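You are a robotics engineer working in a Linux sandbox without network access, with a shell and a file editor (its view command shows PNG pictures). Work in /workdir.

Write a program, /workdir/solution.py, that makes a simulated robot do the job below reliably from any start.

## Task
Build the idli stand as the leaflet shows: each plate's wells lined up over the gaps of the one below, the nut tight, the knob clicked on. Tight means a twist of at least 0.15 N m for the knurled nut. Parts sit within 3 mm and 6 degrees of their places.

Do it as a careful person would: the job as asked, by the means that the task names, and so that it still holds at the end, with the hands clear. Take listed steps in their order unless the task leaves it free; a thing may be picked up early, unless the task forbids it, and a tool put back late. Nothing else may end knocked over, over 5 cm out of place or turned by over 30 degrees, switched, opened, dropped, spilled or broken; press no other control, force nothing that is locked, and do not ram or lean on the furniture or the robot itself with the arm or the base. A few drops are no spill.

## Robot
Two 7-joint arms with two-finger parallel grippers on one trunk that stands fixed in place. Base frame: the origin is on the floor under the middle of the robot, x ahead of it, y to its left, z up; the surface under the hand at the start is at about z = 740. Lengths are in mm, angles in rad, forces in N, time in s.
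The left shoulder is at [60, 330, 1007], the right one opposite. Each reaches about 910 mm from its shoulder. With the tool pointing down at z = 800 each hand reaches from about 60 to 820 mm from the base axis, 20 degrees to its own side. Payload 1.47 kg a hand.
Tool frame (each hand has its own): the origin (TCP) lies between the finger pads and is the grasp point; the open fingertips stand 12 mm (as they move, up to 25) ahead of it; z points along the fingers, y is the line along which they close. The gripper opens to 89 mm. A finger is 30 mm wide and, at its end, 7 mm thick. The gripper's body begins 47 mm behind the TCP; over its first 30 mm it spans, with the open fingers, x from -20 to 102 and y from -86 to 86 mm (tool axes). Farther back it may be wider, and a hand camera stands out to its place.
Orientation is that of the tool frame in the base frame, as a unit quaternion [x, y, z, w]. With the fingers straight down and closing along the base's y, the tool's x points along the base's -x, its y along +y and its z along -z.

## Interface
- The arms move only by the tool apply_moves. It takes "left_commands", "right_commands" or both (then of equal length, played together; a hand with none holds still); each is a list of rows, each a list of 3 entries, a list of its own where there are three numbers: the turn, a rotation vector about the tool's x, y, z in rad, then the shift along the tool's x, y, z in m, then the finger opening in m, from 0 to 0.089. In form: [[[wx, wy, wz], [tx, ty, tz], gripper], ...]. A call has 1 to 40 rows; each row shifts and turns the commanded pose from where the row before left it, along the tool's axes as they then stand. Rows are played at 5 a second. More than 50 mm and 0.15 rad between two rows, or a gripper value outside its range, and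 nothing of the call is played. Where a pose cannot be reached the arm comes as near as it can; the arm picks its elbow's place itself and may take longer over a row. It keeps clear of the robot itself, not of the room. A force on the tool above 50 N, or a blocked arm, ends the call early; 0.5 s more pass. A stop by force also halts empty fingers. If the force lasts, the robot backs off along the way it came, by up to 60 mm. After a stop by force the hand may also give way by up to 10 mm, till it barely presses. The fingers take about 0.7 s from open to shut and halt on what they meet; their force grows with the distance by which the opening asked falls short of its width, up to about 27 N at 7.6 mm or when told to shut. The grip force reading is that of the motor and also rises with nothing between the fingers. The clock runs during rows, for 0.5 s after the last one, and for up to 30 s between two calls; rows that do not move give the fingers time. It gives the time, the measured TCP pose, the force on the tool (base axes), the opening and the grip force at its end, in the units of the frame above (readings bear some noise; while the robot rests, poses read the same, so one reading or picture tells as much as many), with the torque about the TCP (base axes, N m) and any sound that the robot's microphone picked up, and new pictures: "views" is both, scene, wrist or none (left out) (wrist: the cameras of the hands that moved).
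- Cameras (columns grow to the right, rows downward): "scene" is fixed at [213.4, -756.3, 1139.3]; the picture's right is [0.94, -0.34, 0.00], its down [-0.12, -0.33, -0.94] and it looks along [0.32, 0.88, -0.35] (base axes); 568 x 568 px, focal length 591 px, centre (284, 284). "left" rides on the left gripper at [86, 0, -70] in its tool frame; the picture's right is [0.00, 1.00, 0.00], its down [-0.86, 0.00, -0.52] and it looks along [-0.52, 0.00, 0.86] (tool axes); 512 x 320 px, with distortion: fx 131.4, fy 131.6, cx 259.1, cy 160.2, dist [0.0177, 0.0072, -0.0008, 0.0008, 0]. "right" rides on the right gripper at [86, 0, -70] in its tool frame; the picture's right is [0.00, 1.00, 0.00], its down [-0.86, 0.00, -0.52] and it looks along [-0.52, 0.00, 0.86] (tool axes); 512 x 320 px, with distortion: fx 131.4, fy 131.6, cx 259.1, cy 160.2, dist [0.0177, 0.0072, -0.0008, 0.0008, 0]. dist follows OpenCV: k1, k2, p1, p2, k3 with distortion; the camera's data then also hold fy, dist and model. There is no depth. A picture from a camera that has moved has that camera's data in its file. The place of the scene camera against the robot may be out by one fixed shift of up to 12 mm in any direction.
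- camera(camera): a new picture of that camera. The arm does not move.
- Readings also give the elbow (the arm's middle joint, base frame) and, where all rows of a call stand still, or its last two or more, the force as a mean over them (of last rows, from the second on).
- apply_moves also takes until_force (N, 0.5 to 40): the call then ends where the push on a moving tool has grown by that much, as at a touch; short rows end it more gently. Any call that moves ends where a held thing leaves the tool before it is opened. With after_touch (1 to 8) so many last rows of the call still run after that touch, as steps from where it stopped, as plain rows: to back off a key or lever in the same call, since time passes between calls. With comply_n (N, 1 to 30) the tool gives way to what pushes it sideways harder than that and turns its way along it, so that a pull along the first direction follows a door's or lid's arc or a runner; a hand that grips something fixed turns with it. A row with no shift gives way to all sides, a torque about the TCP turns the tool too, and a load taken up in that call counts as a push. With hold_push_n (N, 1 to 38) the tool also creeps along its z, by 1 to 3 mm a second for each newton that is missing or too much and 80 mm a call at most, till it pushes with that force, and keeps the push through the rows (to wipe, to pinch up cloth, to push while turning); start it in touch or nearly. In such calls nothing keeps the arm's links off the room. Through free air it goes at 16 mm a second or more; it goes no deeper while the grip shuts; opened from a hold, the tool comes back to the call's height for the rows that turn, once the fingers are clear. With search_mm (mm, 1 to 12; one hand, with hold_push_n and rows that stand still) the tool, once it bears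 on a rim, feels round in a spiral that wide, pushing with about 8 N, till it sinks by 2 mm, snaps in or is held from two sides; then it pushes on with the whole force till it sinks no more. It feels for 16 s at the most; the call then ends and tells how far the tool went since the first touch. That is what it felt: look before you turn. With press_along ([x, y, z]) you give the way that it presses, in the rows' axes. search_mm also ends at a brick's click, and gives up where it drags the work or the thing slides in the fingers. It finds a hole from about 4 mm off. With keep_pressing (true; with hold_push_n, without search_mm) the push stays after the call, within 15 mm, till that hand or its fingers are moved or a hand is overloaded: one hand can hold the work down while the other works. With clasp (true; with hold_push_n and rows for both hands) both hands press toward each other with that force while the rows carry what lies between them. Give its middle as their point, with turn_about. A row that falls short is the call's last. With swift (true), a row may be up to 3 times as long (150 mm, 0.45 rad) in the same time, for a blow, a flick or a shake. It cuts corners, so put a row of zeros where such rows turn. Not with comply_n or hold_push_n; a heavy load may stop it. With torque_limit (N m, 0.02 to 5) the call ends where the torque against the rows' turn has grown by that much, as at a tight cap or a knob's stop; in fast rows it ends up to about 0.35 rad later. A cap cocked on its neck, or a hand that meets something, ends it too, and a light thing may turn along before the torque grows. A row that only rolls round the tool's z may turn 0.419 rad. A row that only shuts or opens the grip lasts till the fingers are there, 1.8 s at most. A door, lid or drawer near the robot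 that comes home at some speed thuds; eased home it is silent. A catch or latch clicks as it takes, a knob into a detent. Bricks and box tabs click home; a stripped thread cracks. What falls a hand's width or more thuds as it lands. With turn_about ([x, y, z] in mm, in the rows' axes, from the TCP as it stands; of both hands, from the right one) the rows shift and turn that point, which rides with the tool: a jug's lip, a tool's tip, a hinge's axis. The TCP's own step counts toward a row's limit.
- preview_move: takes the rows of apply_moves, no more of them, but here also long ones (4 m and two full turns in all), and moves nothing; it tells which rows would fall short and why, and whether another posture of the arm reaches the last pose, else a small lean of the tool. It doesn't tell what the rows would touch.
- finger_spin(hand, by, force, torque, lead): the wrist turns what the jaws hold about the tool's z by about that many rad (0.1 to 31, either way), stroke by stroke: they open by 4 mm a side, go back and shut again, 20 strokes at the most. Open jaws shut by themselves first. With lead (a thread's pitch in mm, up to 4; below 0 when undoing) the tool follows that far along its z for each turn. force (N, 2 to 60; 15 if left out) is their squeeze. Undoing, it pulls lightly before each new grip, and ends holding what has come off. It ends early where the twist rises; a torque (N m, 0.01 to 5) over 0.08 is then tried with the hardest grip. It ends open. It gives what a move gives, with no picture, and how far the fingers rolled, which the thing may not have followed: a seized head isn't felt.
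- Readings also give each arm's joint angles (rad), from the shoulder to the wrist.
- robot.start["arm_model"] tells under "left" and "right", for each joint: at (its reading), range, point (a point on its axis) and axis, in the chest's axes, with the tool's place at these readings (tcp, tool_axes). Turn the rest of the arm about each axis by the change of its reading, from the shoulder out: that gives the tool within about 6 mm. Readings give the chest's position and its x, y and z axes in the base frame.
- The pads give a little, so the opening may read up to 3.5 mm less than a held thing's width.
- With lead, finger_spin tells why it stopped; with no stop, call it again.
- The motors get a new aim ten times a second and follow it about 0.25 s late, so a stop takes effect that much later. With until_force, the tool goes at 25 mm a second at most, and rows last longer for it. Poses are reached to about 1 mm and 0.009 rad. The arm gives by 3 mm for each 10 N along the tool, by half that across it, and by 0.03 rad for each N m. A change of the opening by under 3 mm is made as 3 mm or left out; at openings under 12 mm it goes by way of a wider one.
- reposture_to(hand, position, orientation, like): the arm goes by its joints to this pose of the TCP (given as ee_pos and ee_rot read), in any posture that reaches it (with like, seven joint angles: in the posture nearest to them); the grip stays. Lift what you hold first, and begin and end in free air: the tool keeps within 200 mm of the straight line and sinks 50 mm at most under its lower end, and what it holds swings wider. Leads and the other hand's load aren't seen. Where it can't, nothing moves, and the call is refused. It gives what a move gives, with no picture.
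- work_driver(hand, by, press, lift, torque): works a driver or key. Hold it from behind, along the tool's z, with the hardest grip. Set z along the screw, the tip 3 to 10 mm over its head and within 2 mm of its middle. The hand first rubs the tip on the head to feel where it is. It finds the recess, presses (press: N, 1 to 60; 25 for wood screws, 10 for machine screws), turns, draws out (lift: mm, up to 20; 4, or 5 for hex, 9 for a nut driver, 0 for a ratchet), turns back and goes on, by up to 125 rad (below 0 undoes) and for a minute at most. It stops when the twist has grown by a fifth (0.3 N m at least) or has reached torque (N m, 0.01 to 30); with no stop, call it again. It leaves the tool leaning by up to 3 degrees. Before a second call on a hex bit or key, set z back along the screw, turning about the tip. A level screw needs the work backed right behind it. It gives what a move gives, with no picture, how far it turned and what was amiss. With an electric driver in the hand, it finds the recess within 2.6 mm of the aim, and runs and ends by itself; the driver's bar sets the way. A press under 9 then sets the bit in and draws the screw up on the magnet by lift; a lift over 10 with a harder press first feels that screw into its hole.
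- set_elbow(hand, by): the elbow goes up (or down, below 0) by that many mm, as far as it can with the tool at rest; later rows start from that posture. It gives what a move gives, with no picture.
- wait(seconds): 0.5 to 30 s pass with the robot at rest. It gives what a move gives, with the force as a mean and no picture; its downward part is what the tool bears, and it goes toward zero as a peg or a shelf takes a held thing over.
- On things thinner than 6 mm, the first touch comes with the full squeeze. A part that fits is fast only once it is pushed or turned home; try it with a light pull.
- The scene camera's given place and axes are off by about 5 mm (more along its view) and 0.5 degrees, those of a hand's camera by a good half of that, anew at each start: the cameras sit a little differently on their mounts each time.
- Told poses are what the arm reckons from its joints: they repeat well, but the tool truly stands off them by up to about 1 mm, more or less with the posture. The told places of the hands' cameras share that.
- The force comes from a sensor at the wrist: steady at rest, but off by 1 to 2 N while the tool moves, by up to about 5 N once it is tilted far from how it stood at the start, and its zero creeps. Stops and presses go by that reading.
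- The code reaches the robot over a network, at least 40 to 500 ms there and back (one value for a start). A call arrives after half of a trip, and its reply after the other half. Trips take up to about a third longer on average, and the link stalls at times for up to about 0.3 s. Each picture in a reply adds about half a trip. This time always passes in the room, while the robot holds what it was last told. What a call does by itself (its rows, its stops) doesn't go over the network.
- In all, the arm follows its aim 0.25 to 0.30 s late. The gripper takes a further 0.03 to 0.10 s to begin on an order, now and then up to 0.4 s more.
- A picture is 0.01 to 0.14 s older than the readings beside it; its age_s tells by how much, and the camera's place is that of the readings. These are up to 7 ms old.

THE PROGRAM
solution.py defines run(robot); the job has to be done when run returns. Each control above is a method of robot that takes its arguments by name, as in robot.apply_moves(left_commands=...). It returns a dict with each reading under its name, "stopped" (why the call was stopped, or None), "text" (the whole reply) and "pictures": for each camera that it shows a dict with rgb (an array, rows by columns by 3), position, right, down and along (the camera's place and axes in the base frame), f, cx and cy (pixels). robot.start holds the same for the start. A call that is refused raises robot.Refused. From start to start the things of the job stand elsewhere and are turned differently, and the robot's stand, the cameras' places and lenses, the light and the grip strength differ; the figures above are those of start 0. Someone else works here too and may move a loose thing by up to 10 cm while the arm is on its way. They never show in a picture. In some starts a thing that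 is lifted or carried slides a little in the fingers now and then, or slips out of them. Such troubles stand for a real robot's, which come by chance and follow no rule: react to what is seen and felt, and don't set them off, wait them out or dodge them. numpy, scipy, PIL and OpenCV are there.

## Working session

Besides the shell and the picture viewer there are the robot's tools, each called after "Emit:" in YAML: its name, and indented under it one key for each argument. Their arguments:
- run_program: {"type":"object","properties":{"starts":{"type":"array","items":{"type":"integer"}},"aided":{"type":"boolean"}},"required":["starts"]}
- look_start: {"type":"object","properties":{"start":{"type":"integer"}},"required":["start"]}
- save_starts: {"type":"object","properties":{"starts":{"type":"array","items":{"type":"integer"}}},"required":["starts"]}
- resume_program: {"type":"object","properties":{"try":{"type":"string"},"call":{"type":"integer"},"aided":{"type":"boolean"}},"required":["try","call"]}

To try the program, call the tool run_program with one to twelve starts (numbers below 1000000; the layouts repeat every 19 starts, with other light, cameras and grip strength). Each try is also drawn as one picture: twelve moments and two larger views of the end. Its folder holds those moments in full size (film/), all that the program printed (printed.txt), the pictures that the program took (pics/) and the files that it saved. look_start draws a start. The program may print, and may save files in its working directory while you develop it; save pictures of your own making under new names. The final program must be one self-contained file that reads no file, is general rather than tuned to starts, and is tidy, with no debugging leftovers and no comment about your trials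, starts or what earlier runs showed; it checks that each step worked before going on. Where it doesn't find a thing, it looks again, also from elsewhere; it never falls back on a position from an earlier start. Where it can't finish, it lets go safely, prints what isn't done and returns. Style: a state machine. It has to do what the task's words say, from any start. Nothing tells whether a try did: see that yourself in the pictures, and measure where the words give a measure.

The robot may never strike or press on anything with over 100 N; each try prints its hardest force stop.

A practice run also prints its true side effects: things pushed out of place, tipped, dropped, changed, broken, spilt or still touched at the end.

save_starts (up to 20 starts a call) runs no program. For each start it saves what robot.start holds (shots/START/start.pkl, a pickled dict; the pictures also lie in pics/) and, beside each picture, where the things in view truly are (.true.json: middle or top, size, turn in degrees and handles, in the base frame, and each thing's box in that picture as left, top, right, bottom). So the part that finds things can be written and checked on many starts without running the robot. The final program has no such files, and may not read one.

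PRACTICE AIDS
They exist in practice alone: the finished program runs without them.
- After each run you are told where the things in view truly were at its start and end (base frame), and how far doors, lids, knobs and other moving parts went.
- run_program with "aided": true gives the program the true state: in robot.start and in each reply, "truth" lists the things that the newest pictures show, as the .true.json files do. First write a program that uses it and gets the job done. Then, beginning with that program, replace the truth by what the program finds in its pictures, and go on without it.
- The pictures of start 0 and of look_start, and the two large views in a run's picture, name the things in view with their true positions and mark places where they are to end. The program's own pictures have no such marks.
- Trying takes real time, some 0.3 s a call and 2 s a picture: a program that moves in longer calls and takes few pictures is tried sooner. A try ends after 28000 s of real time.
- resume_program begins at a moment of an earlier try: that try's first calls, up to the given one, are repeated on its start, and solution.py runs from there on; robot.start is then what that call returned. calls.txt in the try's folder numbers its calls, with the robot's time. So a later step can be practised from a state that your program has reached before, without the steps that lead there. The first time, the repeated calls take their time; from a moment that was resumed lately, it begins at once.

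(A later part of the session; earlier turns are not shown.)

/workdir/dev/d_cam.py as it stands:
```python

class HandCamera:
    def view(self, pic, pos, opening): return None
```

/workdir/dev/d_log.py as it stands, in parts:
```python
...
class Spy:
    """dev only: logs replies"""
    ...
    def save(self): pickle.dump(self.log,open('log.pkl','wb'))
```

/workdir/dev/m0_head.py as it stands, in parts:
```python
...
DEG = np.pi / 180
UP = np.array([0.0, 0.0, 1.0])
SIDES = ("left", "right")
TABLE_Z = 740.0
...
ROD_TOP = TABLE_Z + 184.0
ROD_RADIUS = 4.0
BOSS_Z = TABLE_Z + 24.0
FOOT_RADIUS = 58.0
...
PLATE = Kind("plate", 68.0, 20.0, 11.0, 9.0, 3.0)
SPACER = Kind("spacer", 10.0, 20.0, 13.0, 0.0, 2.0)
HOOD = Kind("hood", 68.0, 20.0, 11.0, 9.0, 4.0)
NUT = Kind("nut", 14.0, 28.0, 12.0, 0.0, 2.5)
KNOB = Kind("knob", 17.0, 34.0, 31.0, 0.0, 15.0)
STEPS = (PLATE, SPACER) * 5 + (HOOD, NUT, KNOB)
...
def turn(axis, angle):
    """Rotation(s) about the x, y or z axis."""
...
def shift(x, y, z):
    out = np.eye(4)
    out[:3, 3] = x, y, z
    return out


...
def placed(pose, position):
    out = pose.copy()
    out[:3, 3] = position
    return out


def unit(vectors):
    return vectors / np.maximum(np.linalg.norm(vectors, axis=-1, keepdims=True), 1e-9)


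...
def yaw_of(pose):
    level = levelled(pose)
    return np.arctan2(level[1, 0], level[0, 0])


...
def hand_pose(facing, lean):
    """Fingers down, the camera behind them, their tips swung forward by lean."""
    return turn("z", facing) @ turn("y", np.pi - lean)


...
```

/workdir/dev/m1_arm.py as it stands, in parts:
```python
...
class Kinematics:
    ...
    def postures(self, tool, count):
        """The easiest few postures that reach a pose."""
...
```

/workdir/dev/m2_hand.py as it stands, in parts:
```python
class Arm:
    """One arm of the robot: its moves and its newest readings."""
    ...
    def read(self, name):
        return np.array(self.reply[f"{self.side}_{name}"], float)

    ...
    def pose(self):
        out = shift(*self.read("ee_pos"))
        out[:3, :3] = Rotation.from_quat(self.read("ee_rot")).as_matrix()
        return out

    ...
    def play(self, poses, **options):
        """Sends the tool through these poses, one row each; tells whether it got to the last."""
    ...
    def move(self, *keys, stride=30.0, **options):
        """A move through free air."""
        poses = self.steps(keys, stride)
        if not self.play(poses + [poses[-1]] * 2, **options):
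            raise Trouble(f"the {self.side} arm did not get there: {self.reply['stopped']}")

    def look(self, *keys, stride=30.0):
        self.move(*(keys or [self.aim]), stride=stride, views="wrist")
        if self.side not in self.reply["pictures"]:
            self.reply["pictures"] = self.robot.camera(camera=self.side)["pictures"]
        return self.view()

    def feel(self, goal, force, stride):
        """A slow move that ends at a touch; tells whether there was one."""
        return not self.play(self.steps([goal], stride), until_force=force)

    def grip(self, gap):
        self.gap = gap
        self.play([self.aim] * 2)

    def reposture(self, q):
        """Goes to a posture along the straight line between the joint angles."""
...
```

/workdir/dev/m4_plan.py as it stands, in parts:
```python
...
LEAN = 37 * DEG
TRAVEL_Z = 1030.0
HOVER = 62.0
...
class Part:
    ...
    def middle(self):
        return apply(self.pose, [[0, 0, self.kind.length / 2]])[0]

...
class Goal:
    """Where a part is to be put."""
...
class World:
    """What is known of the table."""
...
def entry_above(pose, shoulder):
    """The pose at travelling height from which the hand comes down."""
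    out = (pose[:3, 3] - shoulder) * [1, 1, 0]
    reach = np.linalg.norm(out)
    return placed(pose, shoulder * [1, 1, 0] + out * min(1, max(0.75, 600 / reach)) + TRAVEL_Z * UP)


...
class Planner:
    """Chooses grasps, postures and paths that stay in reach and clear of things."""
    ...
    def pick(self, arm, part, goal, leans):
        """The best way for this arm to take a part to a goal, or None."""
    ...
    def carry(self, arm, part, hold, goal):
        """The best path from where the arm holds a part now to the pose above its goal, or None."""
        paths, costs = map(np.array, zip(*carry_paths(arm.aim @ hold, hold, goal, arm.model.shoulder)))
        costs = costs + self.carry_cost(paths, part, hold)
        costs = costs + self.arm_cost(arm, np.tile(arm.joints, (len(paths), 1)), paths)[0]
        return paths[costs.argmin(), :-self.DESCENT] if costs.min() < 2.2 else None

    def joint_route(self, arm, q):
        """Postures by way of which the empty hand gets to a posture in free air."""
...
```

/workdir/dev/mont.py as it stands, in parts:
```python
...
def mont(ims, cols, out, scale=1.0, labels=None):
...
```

```bash
cd /workdir/dev; cat m4_plan.py d_log.py d_job1.py
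```

```text
# --------------------------------------------------------------------------------- planning

LEAN = 37 * DEG
TRAVEL_Z = 1030.0
HOVER = 62.0


@dataclass(eq=False)
class Part:
    kind: Kind
    pose: np.ndarray
    blocked: list = field(default_factory=list)     # directions of closing that met something

    @property
    def middle(self):
        return apply(self.pose, [[0, 0, self.kind.length / 2]])[0]

    @property
    def lowest(self):
        rims = np.vstack([ring(self.kind.radius if not self.kind.hang else 40, z, 16)
                          for z in (-self.kind.hang, self.kind.length)])
        return apply(self.pose, rims)[:, 2].min()

    def pillars(self):
        """Upright cylinders (x, y, radius, top) that hold the part."""
        kind, (x, y, z), slope = self.kind, self.middle, np.sin(tilt_of(self.pose))
        if kind.hang:
            return [(x, y, kind.radius + 2, z + kind.radius * slope), (x, y, 12, z + kind.length / 2 + 2)]
        return [(x, y, kind.radius + 1 + 2 * slope, z + kind.length / 2 + 1 + 5 * slope)]


@dataclass
class Goal:
    """Where a part is to be put."""
    xy: np.ndarray
    z: float
    hover_z: float
    yaw: float = None       # of a plate's wells
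    on_rod: bool = True


@dataclass
class Pick:
    arm: Arm
    part: Part
    hold: np.ndarray        # the part's frame in the tool's axes
    lean: float
    entry: np.ndarray       # the posture at the start of the way down
    way_down: list
    cost: float


class World:
    """What is known of the table."""

    def __init__(self):
        self.parts, self.stack = [], []
        self.rod = self.leaflet = self.top_yaw = None

    @property
    def seat_z(self):
        return BOSS_Z + sum(kind.length for kind in self.stack)

    def stand_pillars(self):
        x, y = self.rod
        top = (KNOB.radius, ROD_TOP + 20) if KNOB in self.stack else (ROD_RADIUS + 1, ROD_TOP)
        return [(x, y, PLATE.radius + 2, self.seat_z), (x, y, *top)]

    def clearance(self, points, radii, pillars):
        """The least gap between balls and the leaflet or the pillars, for each set of balls."""
        gap = np.full(points.shape[:-1], 100.0)
        for x, y, radius, top in pillars:
            gap = np.minimum(gap, np.maximum(np.hypot(points[..., 0] - x, points[..., 1] - y) - radius,
                                             points[..., 2] - top))
        if self.leaflet is not None:
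            back, along, up = np.moveaxis(apply(np.linalg.inv(self.leaflet), points), -1, 0)
            gap = np.minimum(gap, np.maximum.reduce([
                up * np.sin(LEAFLET_LEAN) - back * np.cos(LEAFLET_LEAN),
                np.abs(along) - LEAFLET_WIDTH / 2, up - LEAFLET_HEIGHT]) - 8)
        return (gap - radii).min(-1)

    def pillars(self, but=None):
        return [pillar for part in self.parts if part is not but for pillar in part.pillars()]


def crowding(gap, wanted):
    """0 with the wanted gap to spare, 1 at a touch."""
    return np.clip(1 - gap / wanted, 0, 3) ** 2


def grasp_frames(part, leans):
    """Ways to take a part: its frame, the tool in that frame, the lean and a cost."""
    kind, axis = part.kind, part.pose[:3, 2]
    corner = shift(-FINGER_HALF_WIDTH, 0, -finger_reach(kind.width))
    if tilt_of(part.pose) > 65 * DEG:
        for sign in (1, -1):
            bore = sign * unit(axis * [1, 1, 0])
            frame = np.eye(4)
            frame[:3] = np.column_stack([-UP, np.cross(bore, -UP), bore, part.middle - bore * kind.length / 2])
            yield frame, shift(kind.radius - 25.5, 0, -6.5) @ hand_pose(0, LEAN) @ corner, LEAN, 0.0
        return
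    downhill = np.arctan2(axis[1], axis[0]) - yaw_of(part.pose)
    lifts = (0, 2) if kind is SPACER and tilt_of(part.pose) > 6 * DEG else (0,)
    for facing in downhill + np.arange(24) * 15 * DEG:
        for lift in lifts:
            for lean in leans:
                tips = shift(-1, 0, 0) @ hand_pose(0, lean) @ corner if lean else \
                    hand_pose(0, 0) @ shift(0, 0, corner[2, 3])
                yield part.pose, turn("z", facing) @ shift(0, 0, kind.grip_z + lift) @ tips, lean, 0.1 * lift


def looks_before(grasp):
    """The poses from which a part is looked at, and the last stop above it."""
    side = unit(grasp[:3, 1] * [1, 1, 0])
    return [placed(grasp, grasp[:3, 3] + across * side + height * UP)
            for across, height in ((40, 80), (-40, 80), (0, 30))]


def entry_above(pose, shoulder):
    """The pose at travelling height from which the hand comes down."""
    out = (pose[:3, 3] - shoulder) * [1, 1, 0]
    reach = np.linalg.norm(out)
    return placed(pose, shoulder * [1, 1, 0] + out * min(1, max(0.75, 600 / reach)) + TRAVEL_Z * UP)


def carry_paths(frame, hold, goal, shoulder):
    """Candidate paths of the tool that bring a part from this frame down to its goal."""
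    lifted = placed(frame, frame[:3, 3] + UP * np.clip(805 - frame[2, 3], 0, 50))
    if tilt_of(frame) > 65 * DEG:
        lifted[2, 3] += 30
    level = levelled(lifted)
    hover = np.append(goal.xy, goal.hover_z)
    away = (level[:3, 3] - hover) * [1, 1, 0]
    gate = hover + unit(away) * min(np.linalg.norm(away), 150)
    if goal.yaw is None:
        closing = (level @ np.linalg.inv(hold))[:3, 1]
        bearing = np.arctan2(*(goal.xy - shoulder[:2])[::-1])
        turns = wrap(bearing + np.arange(-80, 81, 20) * DEG - np.arctan2(-closing[0], closing[1]))
    else:
        turns = wrap(goal.yaw - yaw_of(level), 120 * DEG) + np.array([-120, 0, 120]) * DEG
    for angle in turns:
        for drawn in (0, 100):
            low = placed(level, level[:3, 3] + drawn * unit((shoulder - level[:3, 3]) * [1, 1, 0]) + drawn * 0.3 * UP)
            keys = [placed(turn("z", angle * share) @ level, position) for share, position in
                    ((0.4, (low[:3, 3] + gate) / 2), (0.8, gate), (1, hover), (1, np.append(goal.xy, goal.z)))]
            chain = [frame, lifted, low] + keys
            poses = [blend(a, b, count) for a, b, count in zip(chain, chain[1:], (1, 4, 5, 5, 3, 4))]
            yield np.concatenate(poses) @ np.linalg.inv(hold), 0.04 * abs(angle) + drawn / 2000


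class Planner:
    """Chooses grasps, postures and paths that stay in reach and clear of things."""
    DESCENT = 4             # the last poses of a carry path go down to the goal

    def __init__(self, world):
        self.world = world

    def room_for_gripper(self, paths, opening, pillars):
        balls = gripper_balls(opening)
        return self.world.clearance(apply(paths, balls[:, :3]), balls[:, 3], pillars)

    def arm_cost(self, arm, q, paths):
        track, miss = arm.model.follow(q, paths)
        strain = arm.model.strain(track)
        gap = self.world.clearance(arm.model.link_balls(track), 65, self.world.stand_pillars())
        return strain.max(1) + 0.3 * strain.mean(1) + crowding(gap.min(1), 25) + 5 * (miss > 0.004), track

    def carry_cost(self, paths, part, hold):
        """What carry paths cost for coming near things with the gripper or the part."""
        loose, stand = self.world.pillars(but=part), self.world.stand_pillars()
        flight, kind = paths[:, :-self.DESCENT], part.kind
        rim = apply(flight @ hold, ring(kind.radius - 10, kind.length / 2 - kind.hang / 2, 14))
        return (crowding(self.room_for_gripper(paths[:, 1:], kind.width, loose).min(1), 8)
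                + crowding(self.room_for_gripper(flight, kind.width, stand).min(1), 15)
                + crowding(self.world.clearance(rim[:, 1:], 12, loose + stand).min(1), 10))

    def grasp_cost(self, part, grasp, way_down):
        """What a grasp costs for coming near the table or the things round the part."""
        opening, pillars = part.kind.width + 14, self.world.pillars(but=part) + self.world.stand_pillars()
        balls = gripper_balls(opening)
        under = apply(grasp, balls[:, :3])[:, 2] - balls[:, 3]
        tips = balls[:, 3] < 4
        cost = crowding(under[~tips].min() - min(BOARD_Z, part.lowest + 5), 5)
        if part.kind is SPACER and 6 * DEG < tilt_of(part.pose) < 65 * DEG:
            prop = part.middle - 14 * unit(part.pose[:3, 2] * [1, 1, 0])
            pillars.append((*prop[:2], 7, part.lowest + 9))
            cost += crowding(under[tips].min() - part.lowest - 1, 2)
        cost += sum(0.6 * (abs(grasp[:3, 1] @ closing) > 0.85) for closing in part.blocked)
        return (cost + crowding(self.room_for_gripper(grasp[None], opening, pillars)[0], 5)
                + crowding(self.room_for_gripper(way_down[1:], 60, pillars).min(), 10))

    def pick(self, arm, part, goal, leans):
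        """The best way for this arm to take a part to a goal, or None."""
        grasps, rows = [], []
        for frame, tool, lean, cost in grasp_frames(part, leans):
            grasp, hold = frame @ tool, np.linalg.inv(tool)
            postures = arm.model.postures(grasp, 3)
            if not postures:
                continue
            looks = looks_before(grasp)
            keys = [entry_above(looks[0], arm.model.shoulder)] + looks
            way_up = np.concatenate([keys[:0:-1], blend(keys[1], keys[0], 4)])
            cost += self.grasp_cost(part, grasp, way_up)
            if cost < 1:
                paths, costs = map(np.array, zip(*carry_paths(frame, hold, goal, arm.model.shoulder)))
                costs = costs + cost + self.carry_cost(paths, part, hold)
                down, track = self.arm_cost(arm, np.array(postures), np.array([way_up] * len(postures)))
                for q, extra, entry in zip(postures, down, track[:, -1]):
                    grasps.append(Pick(arm, part, hold, lean, entry, keys, 0.0))
                    rows += [(c + 0.6 * extra, len(grasps) - 1, q, path) for path, c in zip(paths, costs) if extra < 1.4]
        rows = sorted(rows, key=lambda row: row[0])[:700]
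        if not rows:
            return None
        costs, owners, q, paths = map(np.array, zip(*rows))
        costs = costs + self.arm_cost(arm, q, paths)[0]
        best = grasps[owners[costs.argmin()]]
        best.cost = costs.min()
        return best if best.cost < 2.2 else None

    def carry(self, arm, part, hold, goal):
        """The best path from where the arm holds a part now to the pose above its goal, or None."""
        paths, costs = map(np.array, zip(*carry_paths(arm.aim @ hold, hold, goal, arm.model.shoulder)))
        costs = costs + self.carry_cost(paths, part, hold)
        costs = costs + self.arm_cost(arm, np.tile(arm.joints, (len(paths), 1)), paths)[0]
        return paths[costs.argmin(), :-self.DESCENT] if costs.min() < 2.2 else None

    def joint_route(self, arm, q):
        """Postures by way of which the empty hand gets to a posture in free air."""
        model, pillars = arm.model, self.world.pillars() + self.world.stand_pillars()
        start = arm.joints
        middle = (start + q) / 2
        best = None
        for via in (middle, middle - [0, 0.3, 0, 0, 0, 0, 0], middle - [0, 0.5, 0, 0.3, 0, 0, 0],
                    np.array([middle[0], -0.4, middle[2], 1.9, 0, 1.5, middle[6]])):
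            line = np.vstack([np.linspace(start, via, 14), np.linspace(via, q, 14)])
            tool = model.frames(line)[1]
            gap = min(self.room_for_gripper(tool, 89, pillars).min(), tool[:, 2, 3].min() - 840,
                      self.world.clearance(model.link_balls(line), 65, pillars).min())
            if best is None or min(gap, 30) > best[0]:
                best = min(gap, 30), [q] if via is middle else [via, q]
        return best[1]

import pickle, time
class Spy:
    """dev only: logs replies"""
    def __init__(self, robot):
        self._r=robot; self.start=robot.start; self.Refused=robot.Refused; self.log=[]; self.tag='start'; self.n=0; self.truth=robot.start.get('truth'); self.extra={}
        self.note('start',{},robot.start)
    def note(self,name,kw,r):
        e={k:v for k,v in r.items() if k not in('pictures','truth')}
        e.update(call=self.n,name=name,tag=self.tag,kw={k:(v if 'commands' not in k else len(v)) for k,v in kw.items()},extra=dict(self.extra))
        if r.get('pictures'):
            e['truth']=r.get('truth')
            e['pictures']={c:{**p,'rgb':cv2.imencode('.png',p['rgb'],[cv2.IMWRITE_PNG_COMPRESSION,1])[1]} for c,p in r['pictures'].items()}
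        if r.get('truth'): self.truth=r['truth']
        self.log.append(e)
    def __getattr__(self,name):
        f=getattr(self._r,name)
        def g(**kw):
            self.n+=1; r=f(**kw); self.note(name,kw,r); return r
        return g
    def save(self): pickle.dump(self.log,open('log.pkl','wb'))

KN={'idli plate':PLATE,'brass spacer':SPACER,'drip hood':HOOD,'knurled nut':NUT,'black lifting knob':KNOB}
def tpose(t):
    k=KN[t['name']]; h=k.length+k.hang
    return shift(*t['centre'])@turn('z',(t['yaw']-30)*DEG)@shift(0,0,k.hang-h/2)
def run(robot):
    np.set_printoptions(precision=1,suppress=True,linewidth=190)
    robot=Spy(robot)
    try: job(robot)
    except Exception:
        import traceback; traceback.print_exc(file=__import__('sys').stdout)
    robot.save()
def goto(pl,arm,q):
    if arm.aim[2,3]<TRAVEL_Z-15: arm.move(entry_above(arm.aim,arm.model.shoulder))
    for v in pl.joint_route(arm,q): arm.reposture(v)
def park(pl,arm):
    s=1 if arm.side=='left' else -1
    goto(pl,arm,arm.model.postures(shift(380,s*480,1050)@hand_pose(s*30*DEG,0),1)[0])
def job(robot):
    arms={h:Arm(robot,h) for h in SIDES}; w=World(); pl=Planner(w)
    def tr(kind,near):
        t=min([t for t in robot.truth if KN.get(t['name']) is kind],key=lambda t:np.linalg.norm(np.array(t['centre'])-near)); return t
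    def show(kind,near):
        t=tr(kind,near); f=[t for t in robot.truth if 'foot' in t['name']][0]; return t['centre'],t['yaw'],t['tilt'],'foot',f['centre'],f['yaw'],f['tilt']
    for t in robot.truth:
        if 'foot' in t['name']: w.rod=np.array(t['centre'][:2])
        if t['name'] in KN: w.parts.append(Part(KN[t['name']],tpose(t)))
    w.leaflet=shift(w.rod[0]+140,65,TABLE_Z)
    for a in arms.values(): park(pl,a)
    last=None
    for n,kind in enumerate(STEPS[:11]):
        goal=Goal(w.rod,w.seat_z,ROD_TOP+HOVER,w.top_yaw+60*DEG if kind is PLATE and n else None)
        picks=[pl.pick(arms['left' if p.middle[1]>w.rod[1] else 'right'],p,goal,(LEAN,)) for p in w.parts if p.kind is kind]
        pk=min([p for p in picks if p],key=lambda p:p.cost+0.2*(p.arm is not last)); arm,part=pk.arm,pk.part
        if last and last is not arm: park(pl,last)
        last=arm
        print('==',n,kind.name,arm.side,part.middle,'cost %.2f'%pk.cost,'call',robot.n)
        robot.tag='pre'; robot.extra=dict(kind=kind.name,step=n,pose=part.pose)
        arm.gap=60; goto(pl,arm,pk.entry)
        arm.look(*pk.way_down[:2]); arm.look(pk.way_down[2]); arm.gap=kind.width+14; arm.look(pk.way_down[3])
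        grasp=part.pose@np.linalg.inv(pk.hold)
        arm.move(placed(grasp,grasp[:3,3]+12*UP)); hit=arm.feel(grasp,3,2.5); arm.grip(0)
        print('  grip',hit,arm.opening,(arm.pose-grasp)[:3,3],arm.joints)
        robot.tag='grip'; arm.look()
        path=pl.carry(arm,part,pk.hold,goal); robot.tag='lift'; arm.look(path[0],stride=15); print('  lifted',show(kind,(arm.pose@pk.hold)[:3,3]))
        w.parts.remove(part); robot.tag='hover'
        top=path[-1]; side=unit(top[:3,1]*[1,1,0])
        arm.move(*path[1:]); arm.look(placed(top,top[:3,3]+40*side)); arm.look(placed(top,top[:3,3]-40*side))
        f=[t for t in robot.truth if 'foot' in t['name']][0]; w.rod=np.array(f['centre'][:2])
        at=lambda z,d=(0,0): placed(top@pk.hold,np.append(w.rod+d,z))@np.linalg.inv(pk.hold)
        robot.tag='near'; arm.look(at(ROD_TOP+20),at(ROD_TOP+6)); print('  near',show(kind,(arm.pose@pk.hold)[:3,3]),arm.joints)
        z=lambda:(arm.pose@pk.hold)[:3,3]
        if n in (0,1):
            for d in [(1,0),(2,0),(3,0),(-1,0),(-2,0),(-3,0),(0,1),(0,2),(0,3),(0,-1),(0,-2),(0,-3)]:
                arm.move(at(ROD_TOP+5,d),stride=8); a=z(); hit=arm.feel(at(ROD_TOP-12,d),2.0,1.5)
                print('   probe',d,a,hit,z(),arm.read('wrist_force'),arm.read('moment')*1000); arm.move(at(ROD_TOP+5,d),stride=5)
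            robot.tag='near'; arm.look(at(ROD_TOP+6)); print('  near',show(kind,z()))
        hit=arm.feel(at(ROD_TOP-14),2.5,1.5); print('  thread',hit,z())
        if hit: break
        hit=arm.feel(at(w.seat_z-8),4,4); print('  seat',hit,z(),'want',w.seat_z,arm.read('wrist_force'))
        robot.tag='seat'; arm.grip(kind.width+14)
        back=arm.aim[:3,1]; back=-np.array([back[1],-back[0],0]); p=arm.aim[:3,3]; seat=z()
        robot.tag='after'; arm.look(placed(arm.aim,p+back*6+UP*6),placed(arm.aim,p+back*40+UP*50)); print('  placed',show(kind,seat))
        arm.look(placed(arm.aim,(p+back*30)*[1,1,0]+UP*1020))
        if kind is PLATE: w.top_yaw=yaw_of(top@pk.hold)
        w.stack.append(kind)
    print('end call',robot.n)
```

```bash
cd /workdir; tail -30 runs/008_start0/calls.txt | cut -c1-220; cat runs/008_start0/printed.txt | grep -v probe | cut -c1-200 | tail -30; cat shots/0/pics/000_scene.true.json | head -c 3000
```

```text
203 434.6 s apply_moves
204 436.5 s apply_moves
205 437.9 s apply_moves
206 439.6 s apply_moves
207 440.9 s apply_moves
208 442.2 s apply_moves
209 444.3 s apply_moves
210 449.5 s apply_moves
211 451.0 s apply_moves
212 452.9 s apply_moves
213 454.7 s apply_moves
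214 458.3 s apply_moves
215 463.1 s apply_moves
216 464.4 s apply_moves
217 466.1 s apply_moves
218 468.2 s apply_moves
219 471.2 s reposture_to
220 474.7 s apply_moves
221 476.5 s apply_moves
222 478.3 s apply_moves
223 479.8 s apply_moves
224 481.5 s apply_moves
225 483.0 s apply_moves
226 484.3 s apply_moves
227 486.3 s apply_moves
228 491.6 s apply_moves
229 493.1 s apply_moves
230 494.9 s apply_moves
231 496.7 s apply_moves
232 500.1 s apply_moves
  thread False [567.6 111.2 909.5]
  seat True [568.3 110.9 800.8] want 799.0 [-1.2  0.5  0.1]
  placed ([568.0, 111.0, 808.0], 97.0, 0, 'foot', [568.0, 111.0, 832.0], -73.0, 0)
== 4 plate left [597.  375.  763.5] cost 0.04 call 151
  grip False 20.8 [ 0.3 -0.1  0.8] [ 0.3  0.4 -0.4  2.2 -1.3  0.3 -1.1]
  lifted ([597.0, 375.0, 806.0], 130.0, 0, 'foot', [568.0, 111.0, 832.0], -73.0, 0)
  near ([569.0, 111.0, 931.0], 166.0, 0, 'foot', [568.0, 111.0, 832.0], -73.0, 0) [ 0.7  0.5 -0.1  1.4 -0.5  1.5 -1. ]
  thread False [568.6 110.7 911.2]
  seat True [567.7 109.7 814.9] want 812.0 [ 0.1  1.  -0.5]
  placed ([568.0, 110.0, 815.0], 166.0, 0, 'foot', [568.0, 110.0, 832.0], -73.0, 0)
== 5 spacer left [636. 512. 755.] cost 0.01 call 172
  grip False 18.9 [ 0.1 -0.2  0. ] [-0.4  0.7 -0.1  1.7  0.9  1.   1. ]
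  lifted ([635.0, 513.0, 806.0], 145.0, 0, 'foot', [568.0, 110.0, 832.0], -73.0, 0)
  near ([567.0, 110.0, 937.0], 141.0, 0, 'foot', [568.0, 110.0, 832.0], -73.0, 0) [0.1 0.  0.2 2.2 0.8 0.6 1.7]
  thread False [567.4 110.1 910.4]
  seat True [568.  110.  824.6] want 823.0 [-1.   0.1  0. ]
  placed ([568.0, 110.0, 832.0], 141.0, 0, 'foot', [568.0, 110.0, 832.0], -73.0, 0)
== 6 plate right [ 443.  -241.   763.5] cost 0.01 call 197
  grip False 20.8 [-0.1 -0.2  0.8] [ 0.2  0.3 -0.2  2.3  0.8  1.   0.6]
  lifted ([443.0, -241.0, 806.0], 115.0, 0, 'foot', [568.0, 110.0, 832.0], -73.0, 0)
  near ([569.0, 110.0, 930.0], 107.0, 0, 'foot', [568.0, 110.0, 832.0], -73.0, 0) [ 0.6  0.5 -0.   1.5  0.7  1.   1.6]
  thread False [568.5 109.7 911.1]
  seat True [568.2 110.8 838.7] want 836.0 [-1.9 -0.4  1. ]
  placed ([568.0, 111.0, 839.0], 107.0, 0, 'foot', [568.0, 110.0, 832.0], -73.0, 0)
== 7 spacer right [585. -30. 759.] cost 0.01 call 218
  grip False 18.4 [0.5 0.  0.2] [0.4 0.6 0.  1.9 1.2 0.5 1.2]
  lifted ([585.0, -30.0, 810.0], 97.0, 1, 'foot', [568.0, 110.0, 832.0], -73.0, 0)
  near ([568.0, 109.0, 937.0], 103.0, 0, 'foot', [568.0, 110.0, 832.0], -73.0, 0) [0.6 0.4 0.  1.7 0.7 0.7 1.8]
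  thread True [567.5 109.9 915.3]
end call 232
{"time_s": 0.0, "things": [{"name": "idli stand foot", "centre": [568.0, 110.0, 832.0], "size": [116.0, 116.0, 184.0], "yaw": -73.0, "tilt": 0, "foot_top_z": [740.0, 924.0], "box": [273, 197, 340, 317]}, {"name": "idli plate", "centre": [443.0, 461.0, 759.0], "size": [142.0, 142.0, 20.0], "yaw": 100.0, "tilt": 0, "foot_top_z": [749.0, 769.0], "box": [158, 235, 225, 256]}, {"name": "brass spacer", "centre": [636.0, 512.0, 755.0], "size": [20.0, 20.0, 13.0], "yaw": 145.0, "tilt": 0, "foot_top_z": [749.0, 762.0], "box": [265, 228, 273, 235]}, {"name": "idli plate", "centre": [443.0, 289.0, 759.0], "size": [142.0, 142.0, 20.0], "yaw": 165.0, "tilt": 0, "foot_top_z": [749.0, 769.0], "box": [173, 257, 248, 284]}, {"name": "brass spacer", "centre": [585.0, 250.0, 759.0], "size": [20.0, 20.0, 13.0], "yaw": 90.0, "tilt": 0, "foot_top_z": [753.0, 766.0], "box": [282, 262, 293, 271]}, {"name": "idli plate", "centre": [597.0, 375.0, 759.0], "size": [142.0, 142.0, 20.0], "yaw": 130.0, "tilt": 0, "foot_top_z": [749.0, 769.0], "box": [238, 238, 305, 260]}, {"name": "brass spacer", "centre": [645.0, 250.0, 759.0], "size": [20.0, 20.0, 13.0], "yaw": 90.0, "tilt": 0, "foot_top_z": [753.0, 766.0], "box": [311, 258, 321, 268]}, {"name": "idli plate", "centre": [443.0, -69.0, 759.0], "size": [142.0, 142.0, 20.0], "yaw": -170.0, "tilt": 0, "foot_top_z": [749.0, 769.0], "box": [219, 327, 323, 376]}, {"name": "brass spacer", "centre": [585.0, -30.0, 759.0], "size": [20.0, 20.0, 13.0], "yaw": 90.0, "tilt": 0, "foot_top_z": [753.0, 766.0], "box": [345, 316, 359, 330]}, {"name": "idli plate", "centre": [443.0, -241.0, 759.0], "size": [142.0, 142.0, 20.0], "yaw": 115.0, "tilt": 0, "foot_top_z": [749.0, 769.0], "box": [257, 382, 386, 456]}, {"name": "brass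 spacer", "centre": [565.0, -286.0, 755.0], "size": [20.0, 20.0, 13.0], "yaw": -50.0, "tilt": 0, "foot_top_z": [749.0, 762.0], "box": [427, 408, 447, 427]}, {"name": "drip hood", "centre": [597.0, -155.0, 759.0], "size": [142.0, 142.0, 20.0], "yaw": 90.0, "tilt": 0, "foot_top_z": [749.0, 769.0], "box": [348, 341, 456, 393]}, {"name": "knurled nut", "centre": [645.0, -30.0, 755.0], "size": [28.0, 28.0, 12.0], "yaw": 90.0, "tilt": 0, "foot_top_z": [749.0, 761.0], "box": [377, 313, 396, 327]}, {"name": "black lifting knob", "centre": [645.0, -280.0, 764.0], "size": [34.0, 34.0, 31.0], "yaw": 90.0, "tilt": 0, "foot_top_z": [749.0, 780.0], "box": [478, 378, 510, 410]}, {"name": "hood board", "centre": [520.0, -155.0, 749.0], "size": [325.0, 310.0, 18.0], "yaw": -90.0, "tilt": 0, "foot_top_z": [740.0, 758.0], "box": [204, 312, 534, 487]}, {"name": "plate board", "centre": [520.0, 375.0, 749.0], "size": [325.0, 310.0, 18.0], "yaw": -90.0, "tilt": 0, "foot_top_z": [740.0, 758.0], "box": [151, 230, 338, 297]}]}
```

View /workdir/start0/pics/000_scene.png

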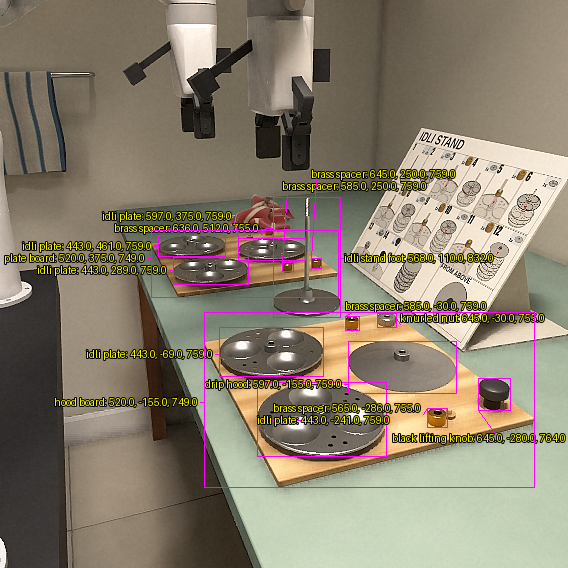

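```bash
cd /workdir/dev; cat mont.py cam0.py; cat > t_log.py <<'E'
import pickle,cv2,numpy as np
def load(run):
    import glob
    L=pickle.load(open(glob.glob(f'/workdir/runs/{run:03d}_*/log.pkl')[0],'rb'))
    return L
def pics(L):
    out=[]
    for e in L:
        for c,p in e.get('pictures',{}).items():
            q=dict(p); q['rgb']=cv2.imdecode(p['rgb'],1); out.append((e,c,q))
    return out
E
python3 -c "
from t_log import *
L=load(8)
P=pics(L)
print(len(P))
for i,(e,c,p) in enumerate(P[:32]): print(i,e['call'],e['name'],e['tag'],c,e.get(c+'_ee_pos'),e['extra'].get('kind'))
print(L[-1]['text'][:1500])
print(L[0].keys())
"
```

```text
import sys, pickle, numpy as np, cv2
def mont(ims, cols, out, scale=1.0, labels=None):
    ims=[cv2.resize(i,None,fx=scale,fy=scale,interpolation=cv2.INTER_CUBIC) if scale!=1 else i.copy() for i in ims]
    h=max(i.shape[0] for i in ims); w=max(i.shape[1] for i in ims)
    rows=-(-len(ims)//cols)
    W=np.zeros((rows*h,cols*w,3),np.uint8)
    for k,i in enumerate(ims):
        if i.ndim==2: i=np.dstack([i]*3)
        i=np.ascontiguousarray(i)
        if labels: cv2.putText(i,str(labels[k]),(3,14),0,0.45,(255,255,0),1,cv2.LINE_AA)
        W[k//cols*h:k//cols*h+i.shape[0],k%cols*w:k%cols*w+i.shape[1]]=i
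    cv2.imwrite(out,W[...,::-1])
import numpy as np, cv2
class View:
    def __init__(s,p):
        s.rgb=p['rgb']; s.pos=np.array(p['position'],float)
        M=np.array([p['right'],p['down'],p['along']],float); U,_,V=np.linalg.svd(M); s.M=U@V
        s.fx=p['f']; s.fy=p.get('fy',p['f']); s.cx=p['cx']; s.cy=p['cy']; s.d=np.array(p.get('dist',[0]*5),float)
    def proj(s,P):
        q=(np.asarray(P,float)-s.pos)@s.M.T
        z=np.maximum(q[...,2],1e-3); x=q[...,0]/z; y=q[...,1]/z; r=x*x+y*y
        k1,k2,p1,p2,k3=s.d; g=1+r*(k1+r*(k2+r*k3))
        return np.stack([s.fx*(x*g+2*p1*x*y+p2*(r+2*x*x))+s.cx, s.fy*(y*g+p1*(r+2*y*y)+2*p2*x*y)+s.cy],-1)
    def plane(s,c,ex,ey,half,res):
        a=np.arange(-half[0],half[0]+1e-6,res); b=np.arange(-half[1],half[1]+1e-6,res)
        P=np.array(c,float)+a[None,:,None]*np.array(ex,float)+b[:,None,None]*np.array(ey,float)
        uv=s.proj(P).astype(np.float32)
        return cv2.remap(s.rgb,uv[...,0],uv[...,1],cv2.INTER_CUBIC)
def grid(im,half,res,step=10):
    im=im.copy(); o=im.copy()
    for k in np.arange(-200,201,step):
        x=int(round((k+half[0])/res)); y=int(round((k+half[1])/res))
        c=(255,0,0) if k==0 else (0,0,255)
        cv2.line(o,(x,0),(x,9999),c,1); cv2.line(o,(0,y),(9999,y),c,1)
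    return cv2.addWeighted(im,0.75,o,0.25,0)
83
0 0 start start scene None None
1 0 start start right [456.0, -78.3, 1026.0] None
2 0 start start left [415.2, 204.0, 1031.7] None
3 7 apply_moves pre left [482.5, 283.3, 871.0] plate
4 8 apply_moves pre left [405.1, 303.7, 870.3] plate
5 9 apply_moves pre left [443.7, 293.3, 820.1] plate
6 13 apply_moves grip left [443.9, 293.8, 791.5] plate
7 14 apply_moves lift left [443.4, 293.6, 838.1] plate
8 16 apply_moves hover left [607.5, 105.1, 1019.1] plate
9 17 apply_moves hover left [529.7, 123.6, 1018.9] plate
10 18 apply_moves near left [568.8, 114.4, 963.2] plate
11 55 apply_moves near left [569.3, 114.6, 962.5] plate
12 59 apply_moves after left [578.1, 153.8, 849.6] plate
13 60 apply_moves after left [576.6, 143.1, 1019.7] plate
14 62 apply_moves pre left [624.5, 244.7, 863.6] spacer
15 63 apply_moves pre left [547.1, 265.2, 863.4] spacer
16 64 apply_moves pre left [585.8, 254.6, 813.5] spacer
17 68 apply_moves grip left [586.1, 254.3, 783.8] spacer
18 69 apply_moves lift left [586.0, 254.5, 834.1] spacer
19 71 apply_moves hover left [608.3, 106.0, 1017.5] spacer
20 72 apply_moves hover left [529.6, 124.6, 1017.1] spacer
21 73 apply_moves near left [568.9, 115.1, 961.7] spacer
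22 110 apply_moves near left [569.4, 114.2, 961.5] spacer
23 114 apply_moves after left [577.9, 152.6, 858.0] spacer
24 115 apply_moves after left [574.5, 142.4, 1020.2] spacer
25 117 apply_moves pre left [475.1, 435.4, 870.3] plate
26 118 apply_moves pre left [417.6, 492.0, 870.7] plate
27 119 apply_moves pre left [446.2, 464.4, 820.9] plate
28 123 apply_moves grip left [446.4, 464.8, 790.8] plate
29 124 apply_moves lift left [446.1, 463.7, 838.0] plate
30 126 apply_moves hover left [601.5, 88.5, 1019.0] plate
31 127 apply_moves hover left [539.3, 138.8, 1019.5] plate
clock: 500.1
left_ee_pos: [380.4, 480.5, 1050.0]
left_ee_rot: [-0.258, 0.966, 0.001, 0.002]
left_wrist_force: [-0.5, -0.1, -0.4]
left_moment: [0.01, -0.07, 0.01]
left_opening: 33.6
left_gripper_force: 0.0
left_joint angles: [0.621, -0.679, -0.778, 2.194, -0.461, 1.475, -2.608]
left_elbow: [-44.9, 450.0, 1258.0]
right_ee_pos: [567.0, 105.5, 946.7]
right_ee_rot: [-0.615, 0.722, 0.208, 0.24]
right_wrist_force: [-1.4, 1.1, 0.6]
right_moment: [-0.12, -0.16, -0.14]
right_opening: 18.4
right_gripper_force: 27.1
right_joint angles: [0.571, 0.426, 0.049, 1.716, 0.742, 0.665, 1.82]
right_elbow: [201.0, -236.9, 1252.0]
right joints allow a turn about the tool's z of: [1.222, -5.934]
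chest position: [-0.0, 0.1, 1006.9]
chest axes: [[1.0, 0.0, 0.0], [0.0, 1.0, 0.0], [0.0, 0.0, 1.0]]
stopped in row 13 (right hand): the force on the tool changed by as much as was asked; the commanded pose now lies on the row's line, as far along as the tool got
dict_keys(['stopped', 'text', 'clock', 'left_ee_pos', 'left_ee_rot', 'left_wrist_force', 'left_moment', 'left_opening', 'left_gripper_force', 'left_joint angles', 'left_elbow', 'right_ee_pos', 'right_ee_rot', 'right_wrist_force', 'right_moment', 'right_opening', 'right_gripper_force', 'right_joint angles', 'right_elbow', 'chest position', 'chest axes', 'arm_model', 'call', 'name', 'tag', 'kw', 'extra', 'truth', 'pictures'])
```

```bash
cd /workdir/dev; python3 -c "
from t_log import *; from mont import mont
L=load(8); P=pics(L)
ims=[P[i][2]['rgb'] for i in (3,5,6,8,10,16,19,21)]
mont(ims,2,'/tmp/a.png',1.3,labels=(3,5,6,8,10,16,19,21))
"
```

```text
(no output)
```

View /tmp/a.png

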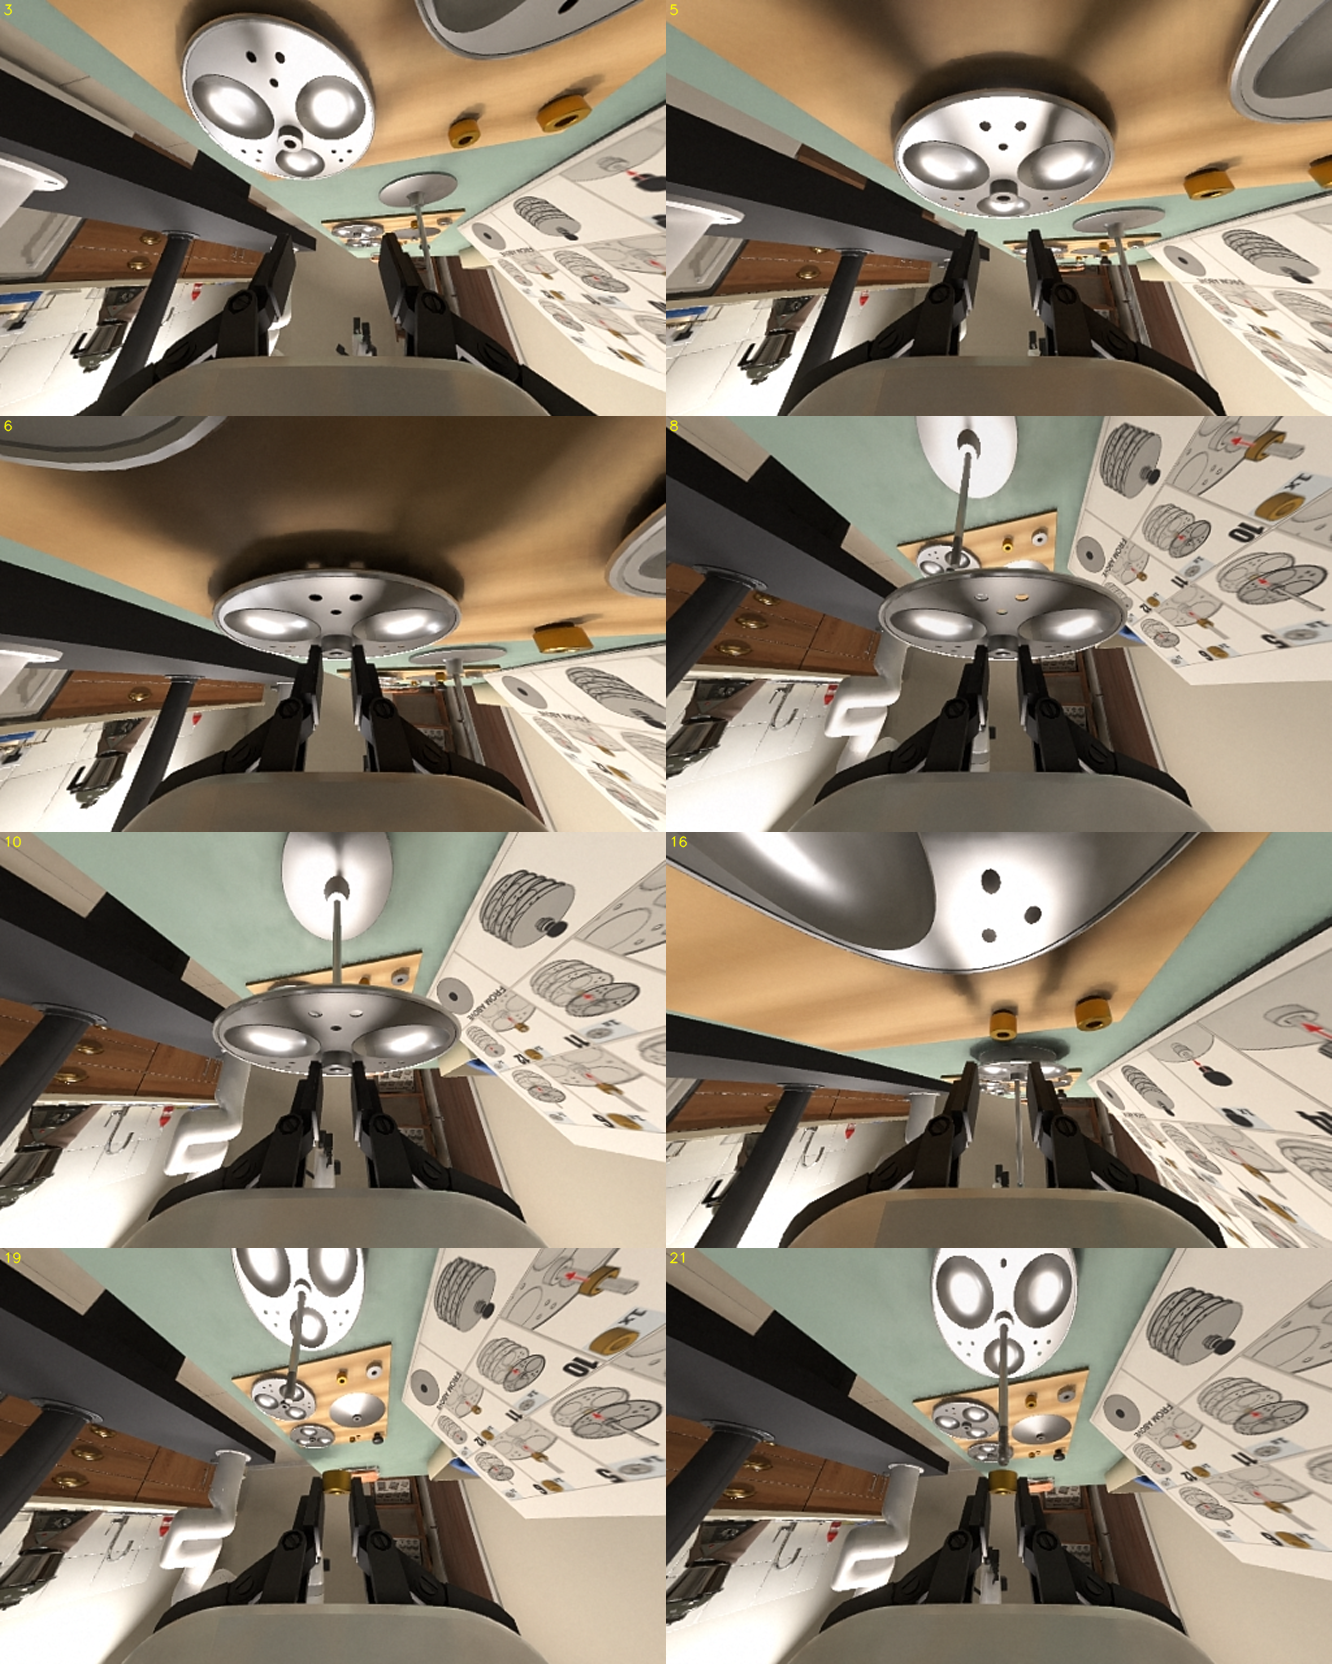

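```bash
cd /workdir/dev; python3 - <<'E'
import pickle
s=pickle.load(open('/workdir/shots/0/start.pkl','rb'))
open('d_model.py','w').write('\nMODEL0=%r\n'%({'arm_model':s['arm_model']},))
E
cat > d_util.py <<'E'

KN={'idli plate':PLATE,'brass spacer':SPACER,'drip hood':HOOD,'knurled nut':NUT,'black lifting knob':KNOB}
def tpose(t):
    k=KN[t['name']]; h=k.length+k.hang
    return shift(*t['centre'])@turn('z',(t['yaw']-30)*DEG)@shift(0,0,k.hang-h/2)
def run(robot):
    np.set_printoptions(precision=1,suppress=True,linewidth=190)
    robot=Spy(robot)
    if 'arm_model' not in robot.start: robot.start={**robot.start,**MODEL0}
    try: job(robot)
    except Exception:
        import traceback; traceback.print_exc(file=__import__('sys').stdout)
    robot.save()
def goto(pl,arm,q):
    if arm.aim[2,3]<TRAVEL_Z-15: arm.move(entry_above(arm.aim,arm.model.shoulder))
    for v in pl.joint_route(arm,q): arm.reposture(v)
def park(pl,arm):
    s=1 if arm.side=='left' else -1
    goto(pl,arm,arm.model.postures(shift(380,s*480,1050)@hand_pose(s*30*DEG,0),1)[0])
def last(arm): return arm.reply['text'].split('chest axes')[-1].split('\n',1)[-1][:400]
E
cat > d_job2.py <<'E'

def job(robot):
    arms={h:Arm(robot,h) for h in SIDES}; w=World(); pl=Planner(w); arm=arms['right']; arm.gap=0
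    robot.truth=robot.camera(camera='scene')['truth']
    def tr(kind,near):
        return min([t for t in robot.truth if KN.get(t['name']) is kind],key=lambda t:np.linalg.norm(np.array(t['centre'])-near))
    def show(kind,near):
        robot.camera(camera='scene')
        t=tr(kind,near); f=[t for t in robot.truth if 'foot' in t['name']][0]; return t['centre'],t['yaw'],t['tilt'],'foot',f['centre'],f['yaw'],f['tilt']
    for t in robot.truth:
        if 'foot' in t['name']: w.rod=np.array(t['centre'][:2])
    for t in robot.truth:
        if t['name'] in KN and np.linalg.norm(np.array(t['centre'][:2])-w.rod)>30: w.parts.append(Part(KN[t['name']],tpose(t)))
    w.leaflet=shift(w.rod[0]+140,65,TABLE_Z); w.stack=list(STEPS[:7]); w.top_yaw=(107-30)*DEG
    print(show(SPACER,[568,110,920]),[(p.kind.name,p.middle) for p in w.parts])
    def release(arm,kind):
        arm.grip(kind.width+14)
        back=arm.aim[:3,1]; back=-np.array([back[1],-back[0],0]); p=arm.aim[:3,3]
        robot.tag='after'; arm.look(placed(arm.aim,p+back*6+UP*6),placed(arm.aim,p+back*40+UP*50))
        arm.look(placed(arm.aim,(p+back*30)*[1,1,0]+UP*1020))
    for f in (2.5,4,6,8):
        g=placed(arm.aim,arm.aim[:3,3]*[1,1,0]+UP*(w.seat_z+31.4-8))
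        hit=arm.feel(g,f,3); print('on',f,hit,arm.pose[:3,3]-[0,0,31.4],arm.read('wrist_force'))
        if arm.pose[2,3]-31.4<w.seat_z+2: break
    release(arm,SPACER); w.stack.append(SPACER); prev=arm
    for n in range(8,12):
        kind=STEPS[n]
        goal=Goal(w.rod,w.seat_z,ROD_TOP+HOVER,w.top_yaw+60*DEG if kind is PLATE and n else None)
        picks=[pl.pick(arms['left' if p.middle[1]>w.rod[1] else 'right'],p,goal,(LEAN,)) for p in w.parts if p.kind is kind]
        pk=min([p for p in picks if p],key=lambda p:p.cost+0.2*(p.arm is not prev)); arm,part=pk.arm,pk.part
        if prev is not arm: park(pl,prev)
        prev=arm
        print('==',n,kind.name,arm.side,part.middle,'cost %.2f'%pk.cost,'call',robot.n)
        robot.tag='pre'; robot.extra=dict(kind=kind.name,step=n,pose=part.pose)
        arm.gap=60; goto(pl,arm,pk.entry)
        arm.look(*pk.way_down[:2]); arm.look(pk.way_down[2]); arm.gap=kind.width+14; arm.look(pk.way_down[3])
        grasp=part.pose@np.linalg.inv(pk.hold)
        arm.move(placed(grasp,grasp[:3,3]+12*UP)); hit=arm.feel(grasp,3,2.5); arm.grip(0)
        print('  grip',hit,arm.opening,(arm.pose-grasp)[:3,3],arm.joints)
        robot.tag='grip'; arm.look()
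        path=pl.carry(arm,part,pk.hold,goal); robot.tag='lift'; arm.look(path[0],stride=15); print('  lifted',show(kind,(arm.pose@pk.hold)[:3,3]))
        w.parts.remove(part); robot.tag='hover'
        top=path[-1]; side=unit(top[:3,1]*[1,1,0])
        arm.move(*path[1:]); arm.look(placed(top,top[:3,3]+40*side)); arm.look(placed(top,top[:3,3]-40*side))
        f=[t for t in robot.truth if 'foot' in t['name']][0]; w.rod=np.array(f['centre'][:2])
        at=lambda z,d=(0,0): placed(top@pk.hold,np.append(w.rod+d,z))@np.linalg.inv(pk.hold)
        robot.tag='near'; arm.look(at(ROD_TOP+20),at(ROD_TOP+6)); print('  near',show(kind,(arm.pose@pk.hold)[:3,3]),arm.joints)
        z=lambda:(arm.pose@pk.hold)[:3,3]
        if n in (8,9):
            for d in [(1.5,0),(2.5,0),(-1.5,0),(-2.5,0),(0,1.5),(0,2.5),(0,-1.5),(0,-2.5)]:
                arm.move(at(ROD_TOP+5,d),stride=8); a=z(); hit=arm.feel(at(ROD_TOP-16,d),6.0,1.5)
                print('   probe',d,a,hit,z(),arm.read('wrist_force'),arm.read('moment')*1000); arm.move(at(ROD_TOP+5,d),stride=5)
            robot.tag='near'; arm.look(at(ROD_TOP+6)); print('  near',show(kind,z()))
            for d in [(3.5,0),(-2,-3)]:
                arm.move(at(ROD_TOP+3,d),stride=8); t0=arm.reply['clock']
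                arm.play([arm.aim]*3,hold_push_n=5,search_mm=6,press_along=(arm.aim[:3,:3].T@-UP).tolist())
                print('   search',d,z(),'%.1f s'%(arm.reply['clock']-t0),arm.read('wrist_force'),last(arm),show(kind,z())); arm.aim=arm.pose
                arm.move(placed(arm.aim,arm.aim[:3,3]+UP*(ROD_TOP+6-z()[2])),stride=5)
            f=[t for t in robot.truth if 'foot' in t['name']][0]; w.rod=np.array(f['centre'][:2]); arm.move(at(ROD_TOP+5))
        hit=arm.feel(at(ROD_TOP-16),5,1.5); print('  thread',hit,z(),arm.read('wrist_force'),'call',robot.n)
        if hit and kind is not NUT: break
        if not hit: hit=arm.feel(at(w.seat_z-8),4,4); print('  seat',hit,z(),'want',w.seat_z,arm.read('wrist_force'))
        robot.tag='seat'; seat=z(); release(arm,kind); print('  placed',show(kind,seat))
        if kind is PLATE: w.top_yaw=yaw_of(top@pk.hold)
        w.stack.append(kind)
    print('end call',robot.n)
E
sed -i 's/^BOSS_Z = TABLE_Z + 24.0/BOSS_Z = TABLE_Z + 26.0/' m0_head.py
cat m0_head.py m1_arm.py d_cam.py m2_hand.py m4_plan.py d_log.py d_model.py d_util.py d_job2.py > ../solution.py; python3 -m py_compile ../solution.py
```

```text
(no output)
```

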